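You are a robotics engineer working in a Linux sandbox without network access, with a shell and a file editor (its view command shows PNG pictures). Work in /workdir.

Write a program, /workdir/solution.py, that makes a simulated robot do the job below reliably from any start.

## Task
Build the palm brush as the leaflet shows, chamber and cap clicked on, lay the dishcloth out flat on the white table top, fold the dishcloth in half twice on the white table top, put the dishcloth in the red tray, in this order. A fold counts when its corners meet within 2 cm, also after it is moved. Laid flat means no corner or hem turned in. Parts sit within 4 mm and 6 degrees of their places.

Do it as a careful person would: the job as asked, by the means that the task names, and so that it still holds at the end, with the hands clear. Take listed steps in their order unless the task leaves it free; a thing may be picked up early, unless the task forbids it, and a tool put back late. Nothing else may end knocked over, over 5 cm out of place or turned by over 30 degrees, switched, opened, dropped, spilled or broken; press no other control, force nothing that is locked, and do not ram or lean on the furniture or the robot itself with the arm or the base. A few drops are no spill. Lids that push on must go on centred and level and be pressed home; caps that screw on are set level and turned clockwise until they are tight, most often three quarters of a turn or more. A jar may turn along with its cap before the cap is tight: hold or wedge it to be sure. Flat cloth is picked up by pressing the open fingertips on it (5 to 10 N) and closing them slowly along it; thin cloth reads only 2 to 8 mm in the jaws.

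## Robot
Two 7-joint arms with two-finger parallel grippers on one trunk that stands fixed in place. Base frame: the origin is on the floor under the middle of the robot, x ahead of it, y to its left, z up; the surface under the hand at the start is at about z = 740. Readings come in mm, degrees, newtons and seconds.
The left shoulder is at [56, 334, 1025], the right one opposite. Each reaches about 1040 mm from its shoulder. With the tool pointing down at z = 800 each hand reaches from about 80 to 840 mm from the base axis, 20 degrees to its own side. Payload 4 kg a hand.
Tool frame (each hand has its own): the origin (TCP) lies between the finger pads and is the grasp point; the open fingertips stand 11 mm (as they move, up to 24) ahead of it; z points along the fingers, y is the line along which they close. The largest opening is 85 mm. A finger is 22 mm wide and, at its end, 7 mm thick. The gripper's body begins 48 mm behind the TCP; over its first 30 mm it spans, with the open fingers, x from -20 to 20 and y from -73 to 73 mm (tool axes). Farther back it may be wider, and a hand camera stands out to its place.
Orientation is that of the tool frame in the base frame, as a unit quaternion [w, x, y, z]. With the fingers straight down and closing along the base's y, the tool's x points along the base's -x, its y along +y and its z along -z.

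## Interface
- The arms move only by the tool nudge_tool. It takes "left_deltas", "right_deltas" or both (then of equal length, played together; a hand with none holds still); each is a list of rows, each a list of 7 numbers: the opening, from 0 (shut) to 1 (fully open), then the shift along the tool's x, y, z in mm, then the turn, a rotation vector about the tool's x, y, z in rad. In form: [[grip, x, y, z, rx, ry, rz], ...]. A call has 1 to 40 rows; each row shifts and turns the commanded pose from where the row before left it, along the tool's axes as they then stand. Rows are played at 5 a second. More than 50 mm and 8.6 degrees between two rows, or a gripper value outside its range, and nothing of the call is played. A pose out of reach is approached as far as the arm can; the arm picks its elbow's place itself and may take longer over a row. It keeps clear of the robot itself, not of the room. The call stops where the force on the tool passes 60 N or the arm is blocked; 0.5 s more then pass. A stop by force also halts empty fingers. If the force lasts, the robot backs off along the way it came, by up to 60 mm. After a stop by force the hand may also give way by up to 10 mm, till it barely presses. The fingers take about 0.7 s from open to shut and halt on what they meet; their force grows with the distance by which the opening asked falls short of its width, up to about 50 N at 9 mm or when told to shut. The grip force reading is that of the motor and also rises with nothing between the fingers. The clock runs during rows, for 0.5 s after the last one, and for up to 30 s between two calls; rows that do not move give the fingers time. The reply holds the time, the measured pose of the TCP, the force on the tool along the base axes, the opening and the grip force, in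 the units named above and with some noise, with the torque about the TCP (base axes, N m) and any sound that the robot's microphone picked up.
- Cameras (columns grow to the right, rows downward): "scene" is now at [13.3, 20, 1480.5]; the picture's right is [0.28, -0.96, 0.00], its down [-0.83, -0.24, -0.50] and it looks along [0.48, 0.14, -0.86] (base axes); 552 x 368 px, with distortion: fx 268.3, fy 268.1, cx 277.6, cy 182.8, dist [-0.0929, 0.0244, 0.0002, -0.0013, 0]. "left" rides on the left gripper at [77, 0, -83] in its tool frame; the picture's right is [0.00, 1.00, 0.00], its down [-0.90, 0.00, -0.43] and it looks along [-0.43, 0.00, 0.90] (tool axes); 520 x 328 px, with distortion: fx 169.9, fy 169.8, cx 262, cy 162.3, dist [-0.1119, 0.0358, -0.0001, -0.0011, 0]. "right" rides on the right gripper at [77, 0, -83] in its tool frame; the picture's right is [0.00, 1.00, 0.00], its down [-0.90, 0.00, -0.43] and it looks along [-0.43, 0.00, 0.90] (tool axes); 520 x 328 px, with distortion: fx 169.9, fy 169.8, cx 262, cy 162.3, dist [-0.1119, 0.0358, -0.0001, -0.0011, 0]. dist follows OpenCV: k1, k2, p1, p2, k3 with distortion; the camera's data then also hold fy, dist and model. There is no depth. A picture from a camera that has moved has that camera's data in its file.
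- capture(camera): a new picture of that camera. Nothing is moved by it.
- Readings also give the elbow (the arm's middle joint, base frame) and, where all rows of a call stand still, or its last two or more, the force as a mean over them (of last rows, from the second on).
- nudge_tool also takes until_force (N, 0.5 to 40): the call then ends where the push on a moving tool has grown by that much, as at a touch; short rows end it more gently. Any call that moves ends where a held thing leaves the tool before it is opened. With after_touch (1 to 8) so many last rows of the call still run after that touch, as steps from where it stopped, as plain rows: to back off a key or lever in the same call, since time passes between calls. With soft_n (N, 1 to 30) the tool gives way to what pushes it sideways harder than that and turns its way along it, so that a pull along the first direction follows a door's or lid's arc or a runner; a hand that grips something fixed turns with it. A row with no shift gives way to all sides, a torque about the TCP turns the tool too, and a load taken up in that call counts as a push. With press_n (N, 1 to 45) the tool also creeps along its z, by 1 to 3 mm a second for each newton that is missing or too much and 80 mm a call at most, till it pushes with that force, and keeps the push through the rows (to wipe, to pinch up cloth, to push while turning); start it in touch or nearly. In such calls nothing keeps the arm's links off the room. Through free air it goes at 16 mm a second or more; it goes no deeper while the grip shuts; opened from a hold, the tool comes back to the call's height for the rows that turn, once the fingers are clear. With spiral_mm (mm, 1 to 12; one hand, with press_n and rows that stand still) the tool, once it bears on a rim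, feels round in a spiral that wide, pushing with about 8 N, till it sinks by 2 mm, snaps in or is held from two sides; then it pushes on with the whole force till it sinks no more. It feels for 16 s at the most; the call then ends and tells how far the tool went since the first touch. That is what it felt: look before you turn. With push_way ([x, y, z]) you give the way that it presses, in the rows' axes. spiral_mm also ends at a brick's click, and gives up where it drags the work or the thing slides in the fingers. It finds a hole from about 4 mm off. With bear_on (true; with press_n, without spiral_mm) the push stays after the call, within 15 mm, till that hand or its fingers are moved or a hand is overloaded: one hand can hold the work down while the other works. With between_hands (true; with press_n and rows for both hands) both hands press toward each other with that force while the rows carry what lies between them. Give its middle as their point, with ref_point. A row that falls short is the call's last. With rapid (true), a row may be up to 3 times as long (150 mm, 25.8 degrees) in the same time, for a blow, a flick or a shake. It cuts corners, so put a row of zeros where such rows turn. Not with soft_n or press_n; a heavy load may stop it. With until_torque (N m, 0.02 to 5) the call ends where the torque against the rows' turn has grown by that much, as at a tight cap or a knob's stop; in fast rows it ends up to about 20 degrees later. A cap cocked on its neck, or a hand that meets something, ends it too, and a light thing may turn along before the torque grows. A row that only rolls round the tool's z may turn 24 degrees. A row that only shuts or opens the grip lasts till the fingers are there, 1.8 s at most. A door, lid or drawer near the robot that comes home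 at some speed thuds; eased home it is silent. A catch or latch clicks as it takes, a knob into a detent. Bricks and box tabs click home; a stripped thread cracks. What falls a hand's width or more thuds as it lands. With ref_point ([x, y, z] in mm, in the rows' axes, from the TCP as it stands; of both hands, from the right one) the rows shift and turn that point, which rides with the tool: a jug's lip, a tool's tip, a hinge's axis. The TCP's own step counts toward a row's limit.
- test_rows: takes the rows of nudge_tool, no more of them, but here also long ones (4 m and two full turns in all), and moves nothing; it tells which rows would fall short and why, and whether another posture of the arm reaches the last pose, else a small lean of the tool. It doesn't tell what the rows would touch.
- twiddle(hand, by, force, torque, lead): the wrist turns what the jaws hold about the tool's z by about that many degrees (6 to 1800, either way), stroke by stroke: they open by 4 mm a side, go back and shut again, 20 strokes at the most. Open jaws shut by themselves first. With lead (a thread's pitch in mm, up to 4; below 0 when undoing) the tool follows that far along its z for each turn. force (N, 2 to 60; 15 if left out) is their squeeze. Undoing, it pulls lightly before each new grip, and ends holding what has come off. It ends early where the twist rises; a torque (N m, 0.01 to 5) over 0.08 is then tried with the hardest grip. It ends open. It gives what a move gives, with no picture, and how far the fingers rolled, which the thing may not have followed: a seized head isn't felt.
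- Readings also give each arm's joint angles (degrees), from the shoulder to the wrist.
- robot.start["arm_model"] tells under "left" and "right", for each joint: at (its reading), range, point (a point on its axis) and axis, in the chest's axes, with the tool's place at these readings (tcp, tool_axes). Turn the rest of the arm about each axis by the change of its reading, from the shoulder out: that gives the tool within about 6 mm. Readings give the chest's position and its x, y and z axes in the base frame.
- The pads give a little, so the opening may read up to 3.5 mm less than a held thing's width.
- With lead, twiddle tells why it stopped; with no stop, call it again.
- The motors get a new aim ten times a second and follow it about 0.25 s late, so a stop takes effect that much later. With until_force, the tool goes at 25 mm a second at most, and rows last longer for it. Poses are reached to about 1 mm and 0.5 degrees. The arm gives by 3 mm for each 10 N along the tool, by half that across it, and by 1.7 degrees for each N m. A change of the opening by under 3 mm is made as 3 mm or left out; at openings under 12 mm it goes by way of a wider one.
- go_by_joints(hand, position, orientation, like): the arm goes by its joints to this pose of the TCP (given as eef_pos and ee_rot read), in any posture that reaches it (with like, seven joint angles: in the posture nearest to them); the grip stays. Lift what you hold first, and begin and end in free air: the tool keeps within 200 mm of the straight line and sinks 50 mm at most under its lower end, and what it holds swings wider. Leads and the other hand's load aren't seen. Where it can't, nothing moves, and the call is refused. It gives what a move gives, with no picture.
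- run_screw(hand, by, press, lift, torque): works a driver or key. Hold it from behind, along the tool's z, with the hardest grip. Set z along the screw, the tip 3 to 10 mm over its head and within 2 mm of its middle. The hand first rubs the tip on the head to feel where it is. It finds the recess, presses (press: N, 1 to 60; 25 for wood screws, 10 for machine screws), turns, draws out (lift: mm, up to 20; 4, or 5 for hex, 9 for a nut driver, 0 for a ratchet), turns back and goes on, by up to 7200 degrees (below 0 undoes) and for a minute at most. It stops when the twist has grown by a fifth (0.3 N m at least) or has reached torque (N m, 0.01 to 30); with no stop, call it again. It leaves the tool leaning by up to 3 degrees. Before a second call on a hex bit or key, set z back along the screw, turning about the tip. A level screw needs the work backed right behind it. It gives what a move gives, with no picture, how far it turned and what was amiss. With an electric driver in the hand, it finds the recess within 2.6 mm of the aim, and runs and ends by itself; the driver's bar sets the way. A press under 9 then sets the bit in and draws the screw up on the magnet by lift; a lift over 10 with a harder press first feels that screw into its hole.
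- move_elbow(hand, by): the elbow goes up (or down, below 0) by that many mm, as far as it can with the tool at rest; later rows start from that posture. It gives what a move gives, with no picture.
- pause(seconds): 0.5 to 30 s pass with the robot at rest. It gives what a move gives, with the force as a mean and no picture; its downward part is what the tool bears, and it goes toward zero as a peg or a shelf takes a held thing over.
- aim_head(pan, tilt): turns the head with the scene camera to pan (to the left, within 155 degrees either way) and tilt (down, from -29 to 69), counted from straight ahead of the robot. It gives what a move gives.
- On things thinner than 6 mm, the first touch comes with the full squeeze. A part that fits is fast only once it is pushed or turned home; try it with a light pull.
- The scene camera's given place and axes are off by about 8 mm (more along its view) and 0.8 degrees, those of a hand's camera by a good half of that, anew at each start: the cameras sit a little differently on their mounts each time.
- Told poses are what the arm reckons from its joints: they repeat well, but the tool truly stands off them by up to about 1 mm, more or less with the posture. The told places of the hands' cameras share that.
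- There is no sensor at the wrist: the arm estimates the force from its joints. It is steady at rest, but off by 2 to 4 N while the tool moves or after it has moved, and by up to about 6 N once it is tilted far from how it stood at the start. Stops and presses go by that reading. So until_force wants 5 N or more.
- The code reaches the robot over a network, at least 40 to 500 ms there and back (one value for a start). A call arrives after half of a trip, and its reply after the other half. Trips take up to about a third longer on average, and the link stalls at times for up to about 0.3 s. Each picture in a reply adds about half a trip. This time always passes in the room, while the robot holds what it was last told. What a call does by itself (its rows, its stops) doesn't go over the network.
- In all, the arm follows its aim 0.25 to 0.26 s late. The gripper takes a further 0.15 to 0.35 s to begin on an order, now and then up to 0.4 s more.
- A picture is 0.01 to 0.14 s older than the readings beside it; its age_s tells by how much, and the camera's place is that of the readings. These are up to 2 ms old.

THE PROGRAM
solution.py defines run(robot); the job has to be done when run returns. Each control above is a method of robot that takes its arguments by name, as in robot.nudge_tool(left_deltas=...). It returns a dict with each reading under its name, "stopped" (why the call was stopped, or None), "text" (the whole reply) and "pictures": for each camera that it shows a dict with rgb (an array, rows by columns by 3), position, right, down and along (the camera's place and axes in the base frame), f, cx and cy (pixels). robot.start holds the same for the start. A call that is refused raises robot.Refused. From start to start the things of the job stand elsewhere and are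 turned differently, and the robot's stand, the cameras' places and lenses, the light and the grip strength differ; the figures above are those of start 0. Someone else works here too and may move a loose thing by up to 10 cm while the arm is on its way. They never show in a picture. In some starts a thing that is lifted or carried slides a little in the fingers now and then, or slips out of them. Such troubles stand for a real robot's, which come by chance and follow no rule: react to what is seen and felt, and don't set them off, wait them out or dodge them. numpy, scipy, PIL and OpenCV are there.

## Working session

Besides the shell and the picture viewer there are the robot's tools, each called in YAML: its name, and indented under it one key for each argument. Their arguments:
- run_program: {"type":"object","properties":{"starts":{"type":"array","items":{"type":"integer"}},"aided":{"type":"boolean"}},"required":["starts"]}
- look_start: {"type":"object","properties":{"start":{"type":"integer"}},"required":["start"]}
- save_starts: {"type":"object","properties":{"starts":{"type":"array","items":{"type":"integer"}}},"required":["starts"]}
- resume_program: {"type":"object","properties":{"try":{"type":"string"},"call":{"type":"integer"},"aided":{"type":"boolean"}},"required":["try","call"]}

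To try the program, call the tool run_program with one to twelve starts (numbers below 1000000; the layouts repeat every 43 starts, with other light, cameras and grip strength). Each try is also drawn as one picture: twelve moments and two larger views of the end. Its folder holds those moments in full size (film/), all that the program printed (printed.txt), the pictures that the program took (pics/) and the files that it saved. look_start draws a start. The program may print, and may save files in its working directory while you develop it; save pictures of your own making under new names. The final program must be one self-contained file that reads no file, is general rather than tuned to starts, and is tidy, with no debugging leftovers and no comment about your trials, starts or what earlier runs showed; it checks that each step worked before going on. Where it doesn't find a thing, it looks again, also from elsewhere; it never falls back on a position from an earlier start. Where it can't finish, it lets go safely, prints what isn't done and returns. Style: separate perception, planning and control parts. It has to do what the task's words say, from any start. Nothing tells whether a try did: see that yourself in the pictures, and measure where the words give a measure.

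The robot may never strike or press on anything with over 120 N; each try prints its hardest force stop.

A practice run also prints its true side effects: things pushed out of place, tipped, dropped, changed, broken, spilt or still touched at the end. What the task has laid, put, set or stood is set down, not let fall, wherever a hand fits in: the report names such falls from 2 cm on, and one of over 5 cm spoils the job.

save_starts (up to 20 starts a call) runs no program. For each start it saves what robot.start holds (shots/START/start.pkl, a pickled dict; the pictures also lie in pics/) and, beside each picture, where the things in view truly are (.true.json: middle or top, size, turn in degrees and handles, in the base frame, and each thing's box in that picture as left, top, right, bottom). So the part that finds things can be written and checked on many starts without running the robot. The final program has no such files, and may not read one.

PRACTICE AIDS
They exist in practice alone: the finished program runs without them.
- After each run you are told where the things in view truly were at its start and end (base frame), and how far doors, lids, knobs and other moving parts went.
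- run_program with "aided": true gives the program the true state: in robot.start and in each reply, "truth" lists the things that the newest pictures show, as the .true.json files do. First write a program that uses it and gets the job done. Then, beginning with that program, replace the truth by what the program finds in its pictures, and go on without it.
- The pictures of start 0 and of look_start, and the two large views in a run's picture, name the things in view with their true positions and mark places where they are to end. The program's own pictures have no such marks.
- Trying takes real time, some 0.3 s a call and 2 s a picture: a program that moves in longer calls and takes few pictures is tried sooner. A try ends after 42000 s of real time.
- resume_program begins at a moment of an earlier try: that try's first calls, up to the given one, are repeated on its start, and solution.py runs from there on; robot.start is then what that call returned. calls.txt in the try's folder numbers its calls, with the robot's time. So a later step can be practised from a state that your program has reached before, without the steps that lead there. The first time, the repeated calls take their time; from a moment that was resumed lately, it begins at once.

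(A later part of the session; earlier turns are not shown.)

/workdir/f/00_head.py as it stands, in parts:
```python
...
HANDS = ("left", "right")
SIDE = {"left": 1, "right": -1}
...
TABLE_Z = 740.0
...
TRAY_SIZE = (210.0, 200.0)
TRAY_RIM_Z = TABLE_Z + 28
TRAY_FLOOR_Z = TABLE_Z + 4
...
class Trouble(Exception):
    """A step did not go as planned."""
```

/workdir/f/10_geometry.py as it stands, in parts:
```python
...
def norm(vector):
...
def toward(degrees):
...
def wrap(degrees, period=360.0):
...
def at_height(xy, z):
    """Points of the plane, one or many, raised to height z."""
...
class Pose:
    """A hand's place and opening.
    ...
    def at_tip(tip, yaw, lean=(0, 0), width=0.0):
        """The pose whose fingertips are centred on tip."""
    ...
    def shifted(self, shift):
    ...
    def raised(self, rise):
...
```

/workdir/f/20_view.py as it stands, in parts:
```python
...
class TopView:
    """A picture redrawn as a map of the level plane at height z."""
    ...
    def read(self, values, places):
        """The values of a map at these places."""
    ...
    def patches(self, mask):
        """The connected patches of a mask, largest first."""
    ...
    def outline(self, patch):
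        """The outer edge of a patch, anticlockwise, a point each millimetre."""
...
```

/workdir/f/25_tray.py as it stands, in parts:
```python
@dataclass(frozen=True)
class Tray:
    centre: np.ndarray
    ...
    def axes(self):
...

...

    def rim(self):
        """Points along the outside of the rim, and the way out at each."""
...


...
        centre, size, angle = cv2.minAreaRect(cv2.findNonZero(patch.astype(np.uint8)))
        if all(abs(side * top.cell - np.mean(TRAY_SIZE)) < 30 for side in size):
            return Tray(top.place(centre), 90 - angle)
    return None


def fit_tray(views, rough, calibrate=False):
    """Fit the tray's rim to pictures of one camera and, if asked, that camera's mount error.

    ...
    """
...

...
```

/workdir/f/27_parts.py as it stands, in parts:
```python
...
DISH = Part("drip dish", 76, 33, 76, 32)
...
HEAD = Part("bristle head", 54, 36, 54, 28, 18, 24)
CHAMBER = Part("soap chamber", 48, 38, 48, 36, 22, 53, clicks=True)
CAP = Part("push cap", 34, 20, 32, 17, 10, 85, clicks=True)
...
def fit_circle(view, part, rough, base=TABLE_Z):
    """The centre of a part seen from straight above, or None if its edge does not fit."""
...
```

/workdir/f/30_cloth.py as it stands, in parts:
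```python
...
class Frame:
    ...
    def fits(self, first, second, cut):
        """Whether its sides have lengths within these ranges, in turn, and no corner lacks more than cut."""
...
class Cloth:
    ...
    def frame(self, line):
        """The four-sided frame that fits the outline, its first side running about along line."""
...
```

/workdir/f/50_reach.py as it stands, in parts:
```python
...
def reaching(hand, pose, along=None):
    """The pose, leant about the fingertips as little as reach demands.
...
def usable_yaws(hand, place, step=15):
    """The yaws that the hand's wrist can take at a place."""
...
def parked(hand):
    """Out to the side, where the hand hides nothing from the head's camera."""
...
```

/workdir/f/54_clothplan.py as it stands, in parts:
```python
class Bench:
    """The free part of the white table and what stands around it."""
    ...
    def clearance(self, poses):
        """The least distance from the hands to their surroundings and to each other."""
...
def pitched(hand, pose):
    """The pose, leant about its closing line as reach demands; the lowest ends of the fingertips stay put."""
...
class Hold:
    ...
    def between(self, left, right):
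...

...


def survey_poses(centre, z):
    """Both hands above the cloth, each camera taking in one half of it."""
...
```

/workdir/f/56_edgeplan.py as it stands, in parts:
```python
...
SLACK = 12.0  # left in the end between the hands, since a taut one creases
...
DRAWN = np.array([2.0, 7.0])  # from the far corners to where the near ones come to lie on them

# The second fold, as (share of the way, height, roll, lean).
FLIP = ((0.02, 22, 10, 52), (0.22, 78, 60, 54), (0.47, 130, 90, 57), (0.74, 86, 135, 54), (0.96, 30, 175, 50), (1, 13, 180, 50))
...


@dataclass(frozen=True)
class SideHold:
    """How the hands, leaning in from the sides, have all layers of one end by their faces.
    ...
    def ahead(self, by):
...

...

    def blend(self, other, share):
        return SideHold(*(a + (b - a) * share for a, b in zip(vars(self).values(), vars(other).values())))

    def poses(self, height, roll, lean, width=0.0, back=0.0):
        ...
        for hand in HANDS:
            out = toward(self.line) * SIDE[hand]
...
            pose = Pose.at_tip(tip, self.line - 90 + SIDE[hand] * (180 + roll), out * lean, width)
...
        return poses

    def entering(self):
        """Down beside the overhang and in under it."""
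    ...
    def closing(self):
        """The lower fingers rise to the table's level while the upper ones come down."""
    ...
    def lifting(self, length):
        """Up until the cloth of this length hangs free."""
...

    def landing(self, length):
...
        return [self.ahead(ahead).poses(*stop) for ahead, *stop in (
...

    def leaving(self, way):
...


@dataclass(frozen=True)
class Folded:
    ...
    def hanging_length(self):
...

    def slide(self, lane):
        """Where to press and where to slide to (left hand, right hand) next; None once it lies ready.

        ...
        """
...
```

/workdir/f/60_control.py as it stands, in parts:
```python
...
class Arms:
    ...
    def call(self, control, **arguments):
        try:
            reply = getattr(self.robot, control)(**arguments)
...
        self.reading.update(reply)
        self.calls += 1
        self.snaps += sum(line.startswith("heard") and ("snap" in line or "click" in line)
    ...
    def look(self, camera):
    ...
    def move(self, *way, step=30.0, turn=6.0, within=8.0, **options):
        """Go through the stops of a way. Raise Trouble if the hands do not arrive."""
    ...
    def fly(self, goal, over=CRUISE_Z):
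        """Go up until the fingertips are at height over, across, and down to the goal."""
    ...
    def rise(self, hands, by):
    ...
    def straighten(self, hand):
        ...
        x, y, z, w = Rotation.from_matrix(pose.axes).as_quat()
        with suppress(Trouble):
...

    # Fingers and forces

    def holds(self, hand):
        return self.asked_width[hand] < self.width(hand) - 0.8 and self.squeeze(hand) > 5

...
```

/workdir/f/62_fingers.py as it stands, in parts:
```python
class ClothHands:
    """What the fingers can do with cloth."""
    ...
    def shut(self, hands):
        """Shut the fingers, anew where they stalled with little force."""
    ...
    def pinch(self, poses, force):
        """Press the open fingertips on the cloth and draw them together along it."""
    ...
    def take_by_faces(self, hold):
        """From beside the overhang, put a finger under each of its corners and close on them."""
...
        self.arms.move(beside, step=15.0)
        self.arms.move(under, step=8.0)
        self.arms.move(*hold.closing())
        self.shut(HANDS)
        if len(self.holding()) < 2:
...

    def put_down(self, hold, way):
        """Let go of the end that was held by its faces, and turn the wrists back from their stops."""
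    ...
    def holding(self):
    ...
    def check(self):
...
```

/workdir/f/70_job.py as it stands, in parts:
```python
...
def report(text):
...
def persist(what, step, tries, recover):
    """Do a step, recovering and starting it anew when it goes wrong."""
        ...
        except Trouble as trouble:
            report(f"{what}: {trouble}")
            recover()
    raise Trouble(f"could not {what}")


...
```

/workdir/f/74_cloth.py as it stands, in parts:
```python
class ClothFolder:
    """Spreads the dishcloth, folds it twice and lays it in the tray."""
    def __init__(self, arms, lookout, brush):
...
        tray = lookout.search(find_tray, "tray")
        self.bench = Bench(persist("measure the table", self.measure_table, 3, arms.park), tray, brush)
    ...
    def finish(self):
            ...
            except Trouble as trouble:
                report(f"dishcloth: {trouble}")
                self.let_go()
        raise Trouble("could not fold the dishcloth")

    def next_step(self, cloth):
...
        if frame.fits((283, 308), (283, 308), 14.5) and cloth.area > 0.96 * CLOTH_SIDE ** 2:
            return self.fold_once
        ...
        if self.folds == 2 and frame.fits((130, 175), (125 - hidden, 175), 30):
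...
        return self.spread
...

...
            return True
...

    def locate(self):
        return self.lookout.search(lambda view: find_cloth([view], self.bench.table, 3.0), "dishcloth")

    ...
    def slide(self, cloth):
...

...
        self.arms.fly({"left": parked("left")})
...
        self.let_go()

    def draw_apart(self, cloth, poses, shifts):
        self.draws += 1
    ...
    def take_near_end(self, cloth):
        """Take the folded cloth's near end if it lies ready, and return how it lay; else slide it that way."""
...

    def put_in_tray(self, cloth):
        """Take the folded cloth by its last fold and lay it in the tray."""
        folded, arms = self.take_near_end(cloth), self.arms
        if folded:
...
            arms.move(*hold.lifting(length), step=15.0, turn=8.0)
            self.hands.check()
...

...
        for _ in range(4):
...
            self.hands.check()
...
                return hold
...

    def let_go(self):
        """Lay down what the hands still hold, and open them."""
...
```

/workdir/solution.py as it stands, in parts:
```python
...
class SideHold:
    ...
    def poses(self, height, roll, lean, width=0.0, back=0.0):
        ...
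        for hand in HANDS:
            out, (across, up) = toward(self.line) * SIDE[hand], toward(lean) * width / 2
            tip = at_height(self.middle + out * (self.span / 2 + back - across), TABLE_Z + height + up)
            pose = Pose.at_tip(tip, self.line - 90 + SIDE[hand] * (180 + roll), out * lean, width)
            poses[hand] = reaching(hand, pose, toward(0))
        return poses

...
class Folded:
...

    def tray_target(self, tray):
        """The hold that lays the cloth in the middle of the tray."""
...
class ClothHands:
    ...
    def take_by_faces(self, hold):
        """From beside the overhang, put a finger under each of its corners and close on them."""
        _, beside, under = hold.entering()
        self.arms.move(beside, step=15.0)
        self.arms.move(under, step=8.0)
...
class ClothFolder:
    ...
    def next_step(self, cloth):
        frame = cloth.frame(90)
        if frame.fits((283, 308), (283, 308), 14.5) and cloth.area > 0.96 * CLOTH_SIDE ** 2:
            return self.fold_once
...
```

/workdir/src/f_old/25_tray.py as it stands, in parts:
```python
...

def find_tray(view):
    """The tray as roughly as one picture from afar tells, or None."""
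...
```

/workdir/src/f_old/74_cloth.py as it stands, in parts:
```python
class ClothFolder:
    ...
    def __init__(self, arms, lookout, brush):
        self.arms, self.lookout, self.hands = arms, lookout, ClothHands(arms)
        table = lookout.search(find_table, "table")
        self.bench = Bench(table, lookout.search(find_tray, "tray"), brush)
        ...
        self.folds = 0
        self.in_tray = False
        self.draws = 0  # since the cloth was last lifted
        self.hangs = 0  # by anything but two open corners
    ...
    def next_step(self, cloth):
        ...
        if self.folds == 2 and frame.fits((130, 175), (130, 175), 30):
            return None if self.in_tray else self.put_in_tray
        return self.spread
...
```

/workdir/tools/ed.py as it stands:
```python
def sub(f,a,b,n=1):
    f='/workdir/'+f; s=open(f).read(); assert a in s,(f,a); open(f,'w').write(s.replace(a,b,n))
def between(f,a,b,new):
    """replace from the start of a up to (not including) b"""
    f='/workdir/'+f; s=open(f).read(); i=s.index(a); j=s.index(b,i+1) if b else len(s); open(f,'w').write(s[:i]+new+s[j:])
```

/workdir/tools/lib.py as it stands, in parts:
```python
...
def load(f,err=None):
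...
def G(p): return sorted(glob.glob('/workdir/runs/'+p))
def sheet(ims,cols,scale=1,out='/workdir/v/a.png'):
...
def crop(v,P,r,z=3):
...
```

```bash
cd /workdir && python - <<'E'
import sys; sys.path.insert(0,'tools')
from ed import *
f='f/56_edgeplan.py'
between(f,'# The second fold, as','@dataclass(frozen=True)\nclass SideHold','''# The second fold, as (share of the way, height, roll, lean).
FLIP = ((0.02, 22, 10, 52), (0.22, 78, 60, 54), (0.47, 130, 90, 57), (0.74, 86, 135, 54), (0.96, 30, 175, 50), (1, 13, 180, 50))
# Ways of letting go, as (mm ahead, mm back to the sides, height, roll, lean).
ON_TABLE = ((0, 0, 13, 180, 50), (0, 38, 13, 180, 50), (0, 42, 70, 180, 45))
IN_TRAY = ((0, 0, 17, 155, 33), (22, 10, 22, 155, 33), (26, 20, 80, 155, 33))


''')
sub(f,'''            out, (across, up) = toward(self.line) * SIDE[hand], toward(lean) * width / 2
            tip = at_height(self.middle + out * (self.span / 2 + back - across), TABLE_Z + height + up)
            pose = Pose.at_tip(tip, self.line - 90 + SIDE[hand] * (180 + roll), out * lean, width)
            poses[hand] = reaching(hand, pose, toward(0))
''','''            out = toward(self.line) * SIDE[hand]
            tip = at_height(self.middle + out * (self.span / 2 + back), TABLE_Z + height)
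            pose = Pose.at_tip(tip, self.line - 90 + SIDE[hand] * (180 + roll), out * lean, width)
            upward = pose.axes[:, 1] * np.sign(round(pose.axes[2, 1], 3))
            poses[hand] = reaching(hand, pose.shifted(upward * width / 2), toward(0))
''')
between(f,'    def landing(self, length):','@dataclass(frozen=True)\nclass Folded','''    def landing(self, length):
        """From before the tray, whose middle this is, into it. Its rim sweeps the hanging layers back, or one would fold under."""
        return [self.ahead(ahead).poses(*stop) for ahead, *stop in (
            (-132, length + 50, 90, 50), (-132, length - 10, 90, 50), (-95, length - 24, 100, 48), (-45, 74, 125, 45),
            (0, 50, 145, 40), (35, 34, 155, 35), (LANDED, *IN_TRAY[0][2:]))]

    def leaving(self, way):
        """The upper fingers rise; then the lower ones are drawn out from under the cloth."""
        opening = [self.poses(*way[0][2:], width) for width in (12, 24, 24, 24)]
        return opening + [self.ahead(ahead).poses(*stop, 24, back) for ahead, back, *stop in way[1:]]


''')
sub(f,"DRAWN = np","LANDED = 55.0  # from the tray's middle to the fingers that have laid the cloth in it\nDRAWN = np")
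between(f,'    def tray_target(self, tray):','    def slide(self, lane):','')
sub(f,'''    def blend(self, other, share):
        return SideHold(''','''    def over(self, tray):
        """The same hold in the middle of the tray, square to it."""
        return replace(self, middle=tray.centre, line=90 + wrap(tray.yaw - 90, 90))

    def blend(self, other, share):
        return SideHold(''')

f='f/25_tray.py'
between(f,'def find_tray(view):','def fit_tray','''def find_tray(*views):
    """The tray as roughly as its red patch tells, or None."""
    tops = [TopView(view, TRAY_RIM_Z - 6, (150, -450), (800, 500), 3.0) for view in views]
    top, red = tops[0], np.any([(top.red > 0.6) & (top.blue > -0.3) & top.seen for top in tops], axis=0)
    for patch in top.patches(red):
        centre, size, angle = cv2.minAreaRect(cv2.findNonZero(patch.astype(np.uint8)))
        if all(abs(side * top.cell - np.mean(TRAY_SIZE)) < 30 for side in size):
            return Tray(top.place(centre), 90 - angle)
    return None


''')
sub(f,'''    def rim(self):''','''    def depths(self, points):
        """How far inside the rim these points lie."""
        return np.mean(TRAY_SIZE) / 2 - np.abs((points - self.centre) @ self.axes.T).max(axis=1)

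    def rim(self):''')

f='f/60_control.py'
sub(f,'''        reply = getattr(self.robot, control)(**arguments)
''','''        try:
            reply = getattr(self.robot, control)(**arguments)
        except self.robot.Refused as refusal:
            raise Trouble(f"the robot refused: {refusal}") from refusal
''')
sub(f,'''        try:
            self.call("go_by_joints", hand=hand, position=pose.tcp.tolist(),
                      orientation=[w, x, y, z], like=joints)
        except self.robot.Refused:
            pass
''','''        with suppress(Trouble):
            self.call("go_by_joints", hand=hand, position=pose.tcp.tolist(), orientation=[w, x, y, z], like=joints)
''')

f='f/62_fingers.py'
sub(f,'''        _, beside, under = hold.entering()
''','''        above, beside, under = hold.entering()
''')
sub(f,'''        self.shut(HANDS)
        self.check()

    def put_down''','''        self.shut(HANDS)
        if len(self.holding()) < 2:
            self.arms.move(*hold.closing()[::-1], under, beside, above, step=12.0)
            raise Trouble("a hand missed the cloth's end")

    def put_down''')

f='f/74_cloth.py'
between(f,'    def put_in_tray(self, cloth):','    def let_go(self):','''    def put_in_tray(self, cloth):
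        """Take the folded cloth by its last fold and lay it in the tray."""
        folded, arms = self.take_near_end(cloth), self.arms
        if folded:
            hold, length = replace(folded.hold(), span=folded.hold().span - SLACK), folded.hanging_length()
            arms.move(*hold.lifting(length), step=15.0, turn=8.0)
            self.hands.check()
            hold = self.bring_to_tray(hold, length)
            self.expected = hold.middle
            arms.move(*hold.landing(length)[1:], step=10.0, turn=8.0)
            self.hands.put_down(hold.ahead(LANDED), IN_TRAY)

    def bring_to_tray(self, hold, length):
        """Carry the hanging cloth up to the tray, following the tray if it has been moved."""
        for _ in range(4):
            hold = hold.over(self.bench.tray)
            self.arms.move(hold.landing(length)[0], step=20.0)
            self.hands.check()
            if self.update_tray():
                return hold
        raise Trouble("the tray does not stay in its place")

''')
sub(f,'''    def locate(self):
        return self.lookout''','''    def update_tray(self):
        """Look for the tray without moving; return whether it stands where it stood."""
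        old = self.bench.tray
        tray = find_tray(*map(self.arms.look, HANDS)) or find_tray(self.arms.look("scene"))
        if tray is None:
            raise Trouble("the tray is not to be seen")
        if norm(tray.centre - old.centre) < 10 and abs(wrap(tray.yaw - old.yaw, 90)) < 6:
            return True
        self.bench = Bench(self.bench.table, tray, self.brush)
        return False

    def locate(self):
        return self.lookout''')
sub(f,'''self.arms, self.lookout, self.hands = arms, lookout, ClothHands(arms)
''','''self.arms, self.lookout, self.brush, self.hands = arms, lookout, brush, ClothHands(arms)
''')
sub(f,'''        self.in_tray = False
''','')
sub(f,'''        frame = cloth.frame(90)
        if frame.fits((283''','''        frame, depths = cloth.frame(90), self.bench.tray.depths(cloth.outline)
        if depths.max() > 0:
            return None if self.folds == 2 and depths.min() > 0 and frame.fits((125, 170), (125, 170), 30) else self.fetch
        if frame.fits((283''')
sub(f,"return None if self.in_tray else self.put_in_tray","return self.put_in_tray")
sub(f,'''    def draw_apart(self''','''    def fetch(self, cloth):
        """Lift a cloth that lies badly on the tray back onto the free table."""
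        pose = plan_fetch(cloth, self.bench)
        self.arms.fly({"left": parked("left")})
        self.arms.fly({"right": pose.raised(50)})
        self.hands.pinch({"right": pose}, 8)
        self.arms.rise(["right"], 100)
        self.let_go()

    def draw_apart(self''')
f='f/54_clothplan.py'
sub(f,'def survey_poses(','''def plan_fetch(cloth, bench):
    """The right hand's pinch on the cloth that keeps best clear of the tray's rim."""
    places = (cloth.outline[::25] + cloth.centre) / 2
    poses = [pitched("right", Pose.at_tip(at_height(place, TRAY_FLOOR_Z + 12), yaw, width=40.0))
             for place in places for yaw in usable_yaws("right", place, 60)[1:4]]
    return max(poses, key=lambda pose: bench.clearance({"right": pose}))


def survey_poses(''')
E
sed -n 1,200p f/72_brush.py; cat f/27_parts.py | sed -n 30,109p
```

```text
class BrushBuilder:
    """Stacks the parts in the dish: grid, head, chamber, cap."""

    def __init__(self, arms, lookout):
        self.arms, self.lookout = arms, lookout
        self.columns = np.zeros((0, 3))
        self.place = None  # of the brush
        self.on_top = None  # the part that was last let go on the brush
        self.held = None  # the hand that holds a part, and the pose at which it took it

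    def build(self):
        for below, part in zip((DISH, DISH, HEAD, CHAMBER), BRUSH[1:]):
            persist(f"fit the {part.name}", lambda: self.fit(part, below), 5, self.let_go)
            report(f"The {part.name} is in place.")
        self.check()

    def check(self):
        try:
            persist("check the brush", self.centre, 4, self.let_go)
        except Trouble:
            report("The brush could not be seen to stand in the middle of its dish.")

    def fit(self, part, below):
        if self.on_top is part:
            self.on_top = None
            source = at_height(self.place, TABLE_Z + part.seat_height)
        else:
            source = self.survey(part, below)
        target = at_height(self.place, TABLE_Z + max(part.seat_height, 24))
        hand, take, put = plan_transfer(part, source, target, self.columns)
        centre = self.measure(hand, part, source, take.yaw, take.width)
        self.pick(hand, part, take.shifted(at_height(centre - source[:2], 0.0)))
        self.arms.rise([hand], 40)
        snaps = self.arms.snaps
        self.set_down(hand, part, below, put.shifted(-at_height(self.place, 0.0)))
        self.on_top = part
        if part.clicks and self.arms.snaps == snaps:
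            hand = self.push_home(part)
        self.place = self.measure(hand, part, at_height(self.place, TABLE_Z + part.seat_height),
                                  self.arms.pose(hand).yaw, FULL_OPEN)
        if part.clicks and self.arms.snaps == snaps:
            raise Trouble(f"the {part.name} did not click")

    def survey(self, part, below):
        """Find the brush, the next part and whatever is in the way; return the part's place."""
        self.place = self.lookout.locate(below, TABLE_Z + below.seat_height)
        source = self.lookout.locate(part, TABLE_Z, avoid=[self.place])
        view = self.lookout.overview()
        known = [(self.place, DISH.diameter / 2, DISH.height),
                 (self.place, below.diameter / 2, below.seat_height + below.height)]
        for other in BRUSH[BRUSH.index(part) + 1:]:
            place = find_part(view, other, avoid=[self.place, source])
            known += [] if place is None else [(place, other.diameter / 2, other.height)]
        self.columns = away_from(find_clutter(view), source, part.diameter / 2 + 22)
        for place, radius, height in known:
            self.columns = away_from(self.columns, place, radius + 15)
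        self.columns = np.vstack([self.columns] + [columns_of(place, radius, TABLE_Z + height)
                                                   for place, radius, height in known])
        return at_height(source, TABLE_Z)

    def measure(self, hand, part, place, yaw, width, hanging=0.0):
        """The exact centre of a part whose underside is at about this place."""
        tip_z = max(place[2] + part.height + 15, TABLE_Z + 65) + hanging
        over = max(tip_z, self.columns[:, 2].max() + 15 + hanging)
        for _ in range(3):
            pose = plan_view(hand, place[:2], tip_z, yaw, width, Obstacles(self.columns, place[:2]))
            self.arms.fly({hand: pose}, over)
            view = self.arms.look(hand)
            rough = find_part(view, part, (place[:2] - 25, place[:2] + 25), place[2])
            centre = fit_circle(view, part, place[:2] if rough is None else rough, place[2])
            if centre is None:
                break
            if norm(centre - view.position[:2]) < 14:
                return centre
            place = at_height(centre, place[2])
        raise Trouble(f"the {part.name} is not where it was seen")

    def pick(self, hand, part, take):
        arms = self.arms
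        arms.fly({hand: take.raised(38)}, over=arms.pose(hand).tip[2])
        arms.move({hand: take}, step=5.0, within=2.5, until_force=12)
        arms.settle({hand: take})
        self.held = hand, take.spread(part.diameter)
        arms.move({hand: self.held[1].opened(part.diameter - 9)})
        arms.set_width([hand], part.diameter - 9)
        if abs(arms.width(hand) - part.diameter + 0.6) > 2.5:
            raise Trouble(f"the fingers missed the {part.name}")

    def set_down(self, hand, part, below, offset):
        """Set the held part on the one below; offset is the pose for that, less the brush's place."""
        arms, width = self.arms, part.diameter - 9
        self.place = self.measure(hand, below, at_height(self.place, TABLE_Z + below.seat_height),
                                  offset.yaw, width, hanging=part.grip_height)
        if not arms.holds(hand):
            raise Trouble(f"the {part.name} slipped out of the fingers")
        put = offset.shifted(at_height(self.place, 0.0)).spread(part.diameter).opened(width)
        arms.fly({hand: put.raised(30)}, over=put.tip[2] + 30)
        arms.settle({hand: put.raised(19 if part is CAP else 15)})
        arms.press_down(hand, 7, 12)
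        short = arms.pose(hand).tcp[2] - put.tcp[2]
        if short > 5.5:
            arms.rise([hand], 25)
            raise Trouble(f"the {part.name} did not go in")
        arms.set_width([hand], part.diameter + 10)
        self.held = None
        arms.rise([hand], 35)

    def push_home(self, part):
        """Push on the part's top with the fingertips; return the hand that did it."""
        arms = self.arms
        top = at_height(self.place, TABLE_Z + part.seat_height + part.height)
        hand, push = plan_push(top, 26.0 if part is CHAMBER else 6.0, self.columns)
        if norm(arms.pose(hand).tip - top) > 100:
            arms.park()
        snaps = arms.snaps
        for aside in (0, 5, -5):
            if arms.snaps == snaps:
                pose = push.shifted(at_height(toward(push.yaw) * aside, 0.0))
                arms.fly({hand: pose.raised(20)}, over=top[2] + 15)
                arms.settle({hand: pose.raised(6)})
                arms.push_until_snap(hand)
                arms.rise([hand], 20)
        return hand

    def centre(self):
        """Pushing can drag the brush sideways in its dish: slide it back to the middle."""
        arms, seat = self.arms, at_height(self.place, TABLE_Z + CHAMBER.seat_height)
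        hand, take, _ = plan_transfer(CHAMBER, seat, seat, self.columns)
        if norm(arms.pose(hand).tip - seat) > 220:
            arms.park()
        pose = plan_view(hand, self.place, BRUSH_TOP_Z + 70, take.yaw, FULL_OPEN, Obstacles(self.columns, self.place))
        arms.fly({hand: pose}, BRUSH_TOP_Z + 20)
        view = arms.look(hand)
        brush, dish = (fit_circle(view, part, self.place, TABLE_Z + part.seat_height) for part in (CHAMBER, DISH))
        if brush is None or dish is None:
            self.place = self.lookout.locate(CAP, TABLE_Z + CAP.seat_height)
            raise Trouble("the brush is not where it was seen")
        self.place = dish
        if norm(dish - brush) > 1.8:
            self.pick(hand, CHAMBER, take.shifted(at_height(brush - seat[:2], 0.0)))
            arms.settle({hand: arms.pose(hand).shifted(at_height(dish - brush, 1.0))})
            self.held = None
            arms.set_width([hand], take.width)
            arms.rise([hand], 50)
            raise Trouble(f"the brush stood {norm(dish - brush):.1f} mm off the middle")

    def let_go(self):
        """Put a part that is still held back where it was taken, and open the hand."""
        if self.held:
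            (hand, take), self.held = self.held, None
            if self.arms.holds(hand):
                self.arms.fly({hand: take.raised(20).opened(self.arms.asked_width[hand])},
                              over=self.arms.pose(hand).tip[2])
                self.arms.press_down(hand, 7, 10)
            self.arms.set_width([hand], min(take.width + 16, FULL_OPEN))
            self.arms.rise([hand], 40)
            return light
        if self is GRID:
            return np.minimum(blue - red, 0.13)
        return -red if self is CHAMBER else red - blue


DISH = Part("drip dish", 76, 33, 76, 32)
GRID = Part("drain grid", 55, 16, 54, 16, 9, 8)
HEAD = Part("bristle head", 54, 36, 54, 28, 18, 24)
CHAMBER = Part("soap chamber", 48, 38, 48, 36, 22, 53, clicks=True)
CAP = Part("push cap", 34, 20, 32, 17, 10, 85, clicks=True)
BRUSH = (DISH, GRID, HEAD, CHAMBER, CAP)
BRUSH_TOP_Z = TABLE_Z + CAP.seat_height + CAP.height


def part_scores(top, part):
    """How well the part fits at each cell of a top view; about 1 where it stands."""
    radius = part.diameter / 2
    plain = ramp(np.hypot(top.red, top.blue), 0.2, 0.1)
    if part is DISH:
        light = np.clip(top.light, -0.6, 0.3)
        rim = top.ring_mean(light * plain - 0.6 * (1 - plain), radius - 7, radius - 2)
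        within = top.ring_mean(light, radius - 22, radius - 12)
        around = top.ring_mean(light, radius + 3, radius + 10)
        return (rim - np.maximum(within, around)) / 0.25 * top.ring_mean(plain, 0, radius) ** 2
    like = part.likeness(top)
    bare = top.ring_mean(plain * ramp(top.light, -0.6, -0.35), radius + 12, radius + 26)
    fill = top.ring_mean(like, 12 if part is CHAMBER else 0, radius - 4)
    return (fill - top.ring_mean(like, radius + 8, radius + 20)) * ramp(bare, 0.0, 0.5)


def find_part(view, part, area=WORK_AREA, base=TABLE_Z, avoid=()):
    """The rough place of a part within an area, or None. Places in avoid are passed over."""
    low, high = np.array(area[0], float), np.array(area[1], float)
    height = part.height if part is DISH else 0.6 * part.height
    top = TopView(view, base + height, low - 60, high + 60, 2.5)
    scores = part_scores(top, part) * ((top.places >= low) & (top.places <= high)).all(axis=-1)
    for place in avoid:
        scores[np.linalg.norm(top.places - place, axis=-1) < 35] = 0
    nearer_first = scores - 0.003 * np.maximum(top.places[..., 0] - LEAFLET_FOOT, 0) * (high[0] - low[0] > 200)
    best = np.unravel_index(np.where(scores > 0.45, nearer_first, -1).argmax(), scores.shape)
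    return top.places[best] if scores[best] > 0.45 else None


def fit_circle(view, part, rough, base=TABLE_Z):
    """The centre of a part seen from straight above, or None if its edge does not fit."""
    image, z = part.outline_image(view), base + part.edge_height
    outward = np.array([toward(angle) for angle in range(0, 360, 5)])
    centre, radius = np.asarray(rough, float), part.edge_diameter / 2 + 1
    for reach in (6.0, 4.0, 3.0):
        pixels, contrast = find_edges(view, image, at_height(centre + outward * radius, z),
                                      at_height(outward, 0.0), reach)
        good = contrast > 0.25 * np.percentile(contrast, 70)
        if good.sum() < 40:
            return None
        points = view.on_plane(pixels[good], z)
        fit = least_squares(lambda c: np.linalg.norm(points - c[:2], axis=1) - c[2], [*centre, radius],
                            loss="cauchy", f_scale=0.5)
        centre, radius = fit.x[:2], fit.x[2]
    if abs(radius - part.edge_diameter / 2) > 3.5 or np.percentile(np.abs(fit.fun), 70) > 1.0:
        return None
    return centre


def columns_of(place, radius, top):
    """Columns (x, y, top) that fill a circle."""
    rings = [place + toward(angle) * r for r in (radius, radius / 2) for angle in range(0, 360, 15)]
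    return at_height([place, *rings], top)


def away_from(columns, place, distance):
    return columns[np.linalg.norm(columns[:, :2] - place[:2], axis=1) >= distance]


def find_clutter(view):
    """Columns (x, y, top) for all the coloured things that the head's camera sees on the table."""
    top = TopView(view, TABLE_Z + 20, (200, -700), (860, 640), 7.0)
    coloured = top.shape(cv2.MORPH_CLOSE, (np.hypot(top.red, top.blue) > 0.25) & top.seen, 25)
    cloth = (top.blue - top.red > 0.3) & (top.blue > 0.15)
    return at_height(top.places, np.where(cloth, TABLE_Z + 60, TRAY_RIM_Z))[coloured]
```

```bash
cd /workdir && python - <<'E'
import sys; sys.path.insert(0,'tools')
from ed import *
sub('f/70_job.py','''            report(f"{what}: {trouble}")
            recover()
''','''            report(f"{what}: {trouble}")
        with suppress(Trouble):
            recover()
''')
sub('f/74_cloth.py','''                report(f"dishcloth: {trouble}")
                self.let_go()
''','''                report(f"dishcloth: {trouble}")
                persist("let go of the dishcloth", self.let_go, 3, lambda: self.arms.rise(HANDS, 30))
''')
E
./mk; grep -n "brush\|BRUSH\|push" runs/096_start56/log.txt | head; cat tools/lib.py | head -40
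```

```text
7:218 c131 v38   push calls 4 snap 1
10:258 c159 v42   push calls 3 snap 1
11:261 c162 v43 The push cap is in place.
12:270 c168 v46 check the brush: the brush is not where it was seen
13:285 c175 v49 check the brush: the brush is not where it was seen
14:299 c182 v52 check the brush: the brush is not where it was seen
15:314 c189 v55 check the brush: the brush is not where it was seen
16:314 c189 v55 The brush could not be seen to stand in the middle of its dish.
17:317 c191 v56 BRUSH [(0.0, 756, 0), (1.0, 756, 0), (3.6, 782, 0), (3.6, 812, 0), (3.6, 835, 0)]
32:554 c292 v79 check the brush: the brush is not where it was seen
import glob,pickle,sys,numpy as np,cv2,math
exec('\n'.join(open(f).read() for f in sorted(glob.glob('/workdir/f/*.py'))))
class _T: pass
def load(f,err=None):
    d=pickle.load(open(f,'rb')); c=d['cam']; t=None
    if err is None: err=d.get('err',np.zeros(6))
    if c!='scene':
        t=_T(); t.tcp=np.array(d['read'][c+'_eef_pos']); t.axes=tool_axes(d['read'],c); t.width=d['read'][c+'_grip_width']
    v=View(d['pic'],err,t); v.truth=d['truth']; v.cam=c; v.file=f; v.read=d['read']; v.tool=t; return v
np.set_printoptions(precision=2,suppress=True,linewidth=150)
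def G(p): return sorted(glob.glob('/workdir/runs/'+p))
def sheet(ims,cols,scale=1,out='/workdir/v/a.png'):
    h=max(i.shape[0] for i in ims); w=max(i.shape[1] for i in ims); rows=-(-len(ims)//cols)
    S=np.zeros((rows*h,cols*w,3),np.uint8)
    for k,i in enumerate(ims):
        i=np.clip(i,0,255).astype(np.uint8)
        if i.ndim==2: i=np.dstack([i]*3)
        S[k//cols*h:k//cols*h+i.shape[0],k%cols*w:k%cols*w+i.shape[1]]=i
    cv2.imwrite(out,cv2.resize(S[:,:,::-1],None,fx=scale,fy=scale,interpolation=cv2.INTER_AREA if scale<1 else cv2.INTER_CUBIC))
def crop(v,P,r,z=3):
    u=v.project(np.array(P,float)); im=cv2.getRectSubPix(v.rgb,(2*r,2*r),(float(u[0]),float(u[1]))); return cv2.resize(im,None,fx=z,fy=z,interpolation=cv2.INTER_CUBIC)
def surveys(d):
    """pairs of consecutive left/right views with the cloth, of a run folder"""
    out=[]
    for f in sorted(glob.glob(d+'/v*_left.pkl')):
        n=int(f[-12:-9]); g=f[:-12]+'%03d_right.pkl'%(n+1)
        import os
        if os.path.exists(g): out.append((f,g))
    return out
def cloth_picture(pair,r=200,cell=1.25,draw=None,c=None):
    vs=[load(f) for f in pair]; t=vs[1].truth['dishcloth']; c=np.array(t['centre'][:2]) if c is None else c
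    g=grid_of(c-r,c+r,cell)[::-1,::-1]; acc=0; ws=0
    for v in vs:
        px=v.project(at_height(g,741.)); w=v.shows(px)*np.exp(-np.linalg.norm(g-v.position[:2],axis=-1)/15)+1e-30
        acc=acc+v.sample(px)*w[...,None]; ws=ws+w
    im=np.ascontiguousarray(np.clip(acc/ws[...,None],0,255).astype(np.uint8))
    P=lambda p:(int(round((c[1]+r-p[1])/cell-1)),int(round((c[0]+r-p[0])/cell-1)))
    for k,p in enumerate(t['own_corners']):
        cv2.circle(im,P(p),2,(255,0,0),-1); cv2.putText(im,str(k),(P(p)[0]+4,P(p)[1]),0,.4,(255,0,0))
    cv2.putText(im,pair[0].split('/')[-2]+' '+pair[0][-13:-9]+' %.2f'%t['lies_open'],(3,12),0,.4,(0,0,0))
```

```bash
cd /workdir && cat > /tmp/t.py <<'E'
exec(open('/workdir/tools/lib.py').read())
import inspect
ims=[]
for f in [G('096_start56/v044*')[0],G('096_start56/v047*')[0]]:
    v=load(f); t=v.truth; c=np.array(t['soap chamber']['centre'][:2]); d=np.array(t['drip dish']['centre'][:2])
    print(f[-14:],c,d,v.position,[fit_circle(v,p,c,TABLE_Z+p.seat_height) for p in (CHAMBER,DISH,CAP,HEAD)],fit_circle(v,DISH,d))
    ims.append(crop(v,[*c,790],50,4))
sheet(ims,2)
E
python /tmp/t.py; sed -n 1,31p f/27_parts.py; sed -n 100,148p f/20_view.py | grep -A22 "def find_edges"
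```

```text
v044_right.pkl [ 739. -163.] [ 736. -165.] [ 736.02 -165.35 1001.86] [array([ 737.85, -163.57]), None, array([ 737.64, -163.82]), None] None
v047_right.pkl [ 739. -163.] [ 736. -165.] [ 747.1  -175.71 1003.65] [array([ 737.23, -163.56]), None, array([ 737.52, -164.09]), None] None
@dataclass(frozen=True)
class Part:
    """A round part of the brush. Heights count from the table."""

    name: str
    diameter: float
    height: float
    edge_diameter: float  # of the circle that shows best from above
    edge_height: float
    grip_height: float = 0.0  # of the fingertips when they take it
    seat_height: float = 0.0  # of its underside in the finished brush
    clicks: bool = False

    def likeness(self, top):
        """How much each cell of a top view has this part's colour, from 0 to 1."""
        red, blue, light = top.red, top.blue, top.light
        if self is GRID:
            return (ramp(light, -0.33, -0.6) * ramp(np.abs(red + 0.04), 0.2, 0.1)
                    * ramp(blue, -0.02, 0.03) * ramp(blue, 0.25, 0.15))
        if self is HEAD:
            return ramp(red - blue, 0.25, 0.42) * ramp(red - blue, 1.05, 0.85) * ramp(blue, -0.08, -0.18)
        if self is CHAMBER:
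            return ramp(red, -0.2, -0.45) * ramp(blue, 0.3, 0.18)
        return ramp(red - blue, 0.6, 0.95) * ramp(blue, -0.2, -0.35)

    def outline_image(self, view):
        """An image that falls from inside to outside across the part's edge."""
        red, blue, light = np.moveaxis(view.tints, -1, 0)
        if self is DISH:
            return light
        if self is GRID:
def find_edges(view, image, points, outward, reach):
    """Along outward through each point: the pixel where the image falls most, and by how much."""
    offsets = np.linspace(-reach, reach, 49)
    pixels = view.project(points[:, None] + offsets[None, :, None] * outward[:, None])
    profiles = cv2.GaussianBlur(view.sample(pixels, image.astype(np.float32)), (9, 1), 1.5)
    falls = profiles[:, :-2] - profiles[:, 2:]
    peaks = np.maximum(falls - 0.6 * falls.max(axis=1, keepdims=True), 0)
    peaks *= np.abs(np.arange(47) - falls.argmax(axis=1)[:, None]) < 12
    steps = (peaks * offsets[1:-1]).sum(axis=1) / np.maximum(peaks.sum(axis=1), 1e-9)
    contrast = np.where(peaks > 0, falls, 0).sum(axis=1) * view.shows(pixels).all(axis=1) / 2
    return view.project(points + steps[:, None] * outward), contrast
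```

View /workdir/v/a.png

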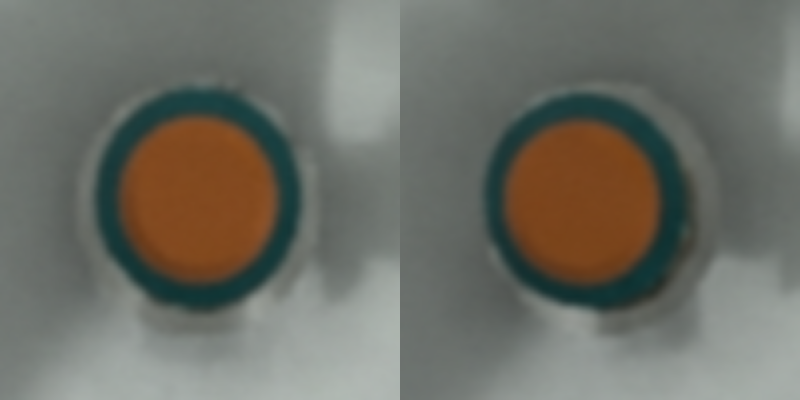

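```bash
cd /workdir && cat > /tmp/t.py <<'E'
exec(open('/workdir/tools/lib.py').read())
for d in G('096*')+G('070*'):
    fs=sorted(glob.glob(d+'/v0*.pkl')); out=[];last=None
    for f in fs[:60]:
        t=pickle.load(open(f,'rb'))['truth']
        if 'drip dish' not in t or 'bristle head' not in t: continue
        a=np.array(t['drip dish']['centre'][:2]); b=np.array(t['bristle head']['centre'][:2])
        if norm(a-b)>10: continue
        if last is None: a0=a
        s=(tuple(a-a0),tuple(b-a))
        if s!=last: out.append(f"{f[-14:-8].split('_')[0][-3:]}:d{[int(x) for x in s[0]]}h{[int(x) for x in s[1]]}".replace(', ',','))
        last=s
    print(d[-11:],a0,' '.join(out[:6]))
E
python /tmp/t.py
```

```text
096_start52 [614. -41.] 022:d[0,0]h[0,0]
096_start53 [563. -31.] 022:d[0,0]h[-1,1] 026:d[0,0]h[1,0]
096_start54 [494. -93.] 020:d[0,0]h[-2,-1] 024:d[0,0]h[-1,-2] 030:d[0,0]h[0,0]
096_start55 [597. 162.] 020:d[0,0]h[-1,-1] 024:d[0,0]h[0,-1] 028:d[0,0]h[0,-3] 030:d[0,0]h[-1,-1]
096_start56 [ 736. -165.] 025:d[0,0]h[1,0] 039:d[0,0]h[2,0] 043:d[0,0]h[3,2]
096_start57 [567. -60.] 020:d[0,0]h[3,0] 024:d[1,0]h[2,0] 030:d[1,0]h[-1,0] 052:d[1,0]h[-2,2] 055:d[1,0]h[0,0]
096_start58 [563. -34.] 020:d[0,0]h[2,0] 024:d[1,0]h[2,0] 028:d[1,0]h[2,-1] 030:d[1,0]h[0,0]
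096_start59 [571.  69.] 020:d[0,0]h[0,0] 024:d[0,0]h[2,0] 028:d[0,0]h[2,-1]
070_start24 [664. -18.] 024:d[0,0]h[-1,-1] 028:d[0,0]h[0,-2] 032:d[0,0]h[-2,-1]
070_start25 [627.  41.] 023:d[0,0]h[0,-2] 031:d[0,0]h[-1,-3]
070_start26 [713. -61.] 020:d[0,0]h[2,0] 028:d[1,0]h[2,0] 031:d[1,1]h[3,0] 033:d[1,1]h[2,-1] 034:d[2,1]h[3,0] 036:d[2,1]h[2,-1]
070_start27 [587. 307.] 020:d[0,0]h[0,0] 024:d[0,0]h[2,0] 029:d[0,0]h[3,0]
070_start29 [587. 307.] 
070_start31 [587.  86.] 022:d[0,0]h[1,-1] 026:d[0,0]h[2,-1]
/070_start7 [537. -63.] 020:d[0,0]h[0,0] 024:d[0,0]h[-1,0] 028:d[0,0]h[-1,-1]
/070_start8 [572.  85.] 020:d[0,0]h[0,0] 024:d[0,0]h[-1,0] 028:d[0,0]h[0,1]
```

```bash
cd /workdir && python - <<'E'
import sys; sys.path.insert(0,'tools')
from ed import *
f='f/72_brush.py'
sub(f,'''        self.place = None  # of the brush
''','''        self.place = None  # of the brush
        self.dish = None  # its place when it was last seen open from above
''')
sub(f,'''        if not arms.holds(hand):
            raise Trouble(f"the {part.name} slipped''','''        if below is DISH:
            self.dish = self.place
        if not arms.holds(hand):
            raise Trouble(f"the {part.name} slipped''')
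sub(f,'''        if brush is None or dish is None:
''','''        if dish is None and brush is not None and norm(brush - self.dish) < 7:
            dish = self.dish  # in the shade its white rim hardly shows beside the chamber
        if brush is None or dish is None:
''')
E
cat >> d/stat.py <<'E'
_ut=ClothFolder.update_tray
def _u(s):
    f=find_tray
    def g(*v):
        t=f(*v); T=TRUTH['red tray']
        log(f"  tray n{len(v)} "+(f"err {(t.centre-T['centre'][:2]).round()} {wrap(t.yaw-T['turn'],90):.0f}" if t else 'none')); return t
    globals()['find_tray']=g
    try: return _ut(s)
    finally: globals()['find_tray']=f
ClothFolder.update_tray=_u
E
python - <<'E'
import json,glob
out=[]
for k in range(43):
    f=glob.glob(f'/workdir/shots/{k}/**/*scene*.true.json',recursive=True)[0]; t=json.load(open(f)); t=t['things'] if isinstance(t,dict) else t
    T={x['name']:x for x in t}; r=T['red tray']
    if k==0: print(r)
    a=[v for n,v in r.items() if 'turn' in n or 'yaw' in n][0]
    out.append((round(90+((a-90+45)%90-45)),k,[int(x) for x in r['centre'][:2]]))
out.sort(); print(out[:4],out[-5:])
E
```

```text
{'name': 'red tray', 'centre': [409.0, 113.0, 754.0], 'size': [210.0, 200.0, 28.0], 'yaw': -95.0, 'tilt': 0, 'foot_top_z': [740.0, 768.0], 'box': [240, 153, 324, 227]}Traceback (most recent call last):
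  File "<stdin>", line 5, in <module>
KeyError: 'red tray'
```

```bash
cd /workdir && sed -i "s/T\['turn'\]/T['yaw']/" d/stat.py && python - <<'E'
import json,glob
out=[]
for k in range(43):
    T={}
    for f in glob.glob(f'/workdir/shots/{k}/**/*.true.json',recursive=True):
        t=json.load(open(f)); t=t['things'] if isinstance(t,dict) else t
        T.update({x['name']:x for x in t})
    if 'red tray' in T: r=T['red tray']; out.append((round(90+((r['yaw']-45)%90-45)),k,[int(x) for x in r['centre'][:2]]))
out.sort(); print(len(out),out[:3],out[-5:])
E
./mk cloth full stat
```

```text
40 [(74, 40, [363, 21]), (75, 22, [408, -30]), (76, 14, [368, 86])] [(97, 3, [339, 32]), (97, 12, [339, 79]), (106, 34, [365, 42]), (111, 27, [370, 0]), (117, 21, [411, 126])]
```

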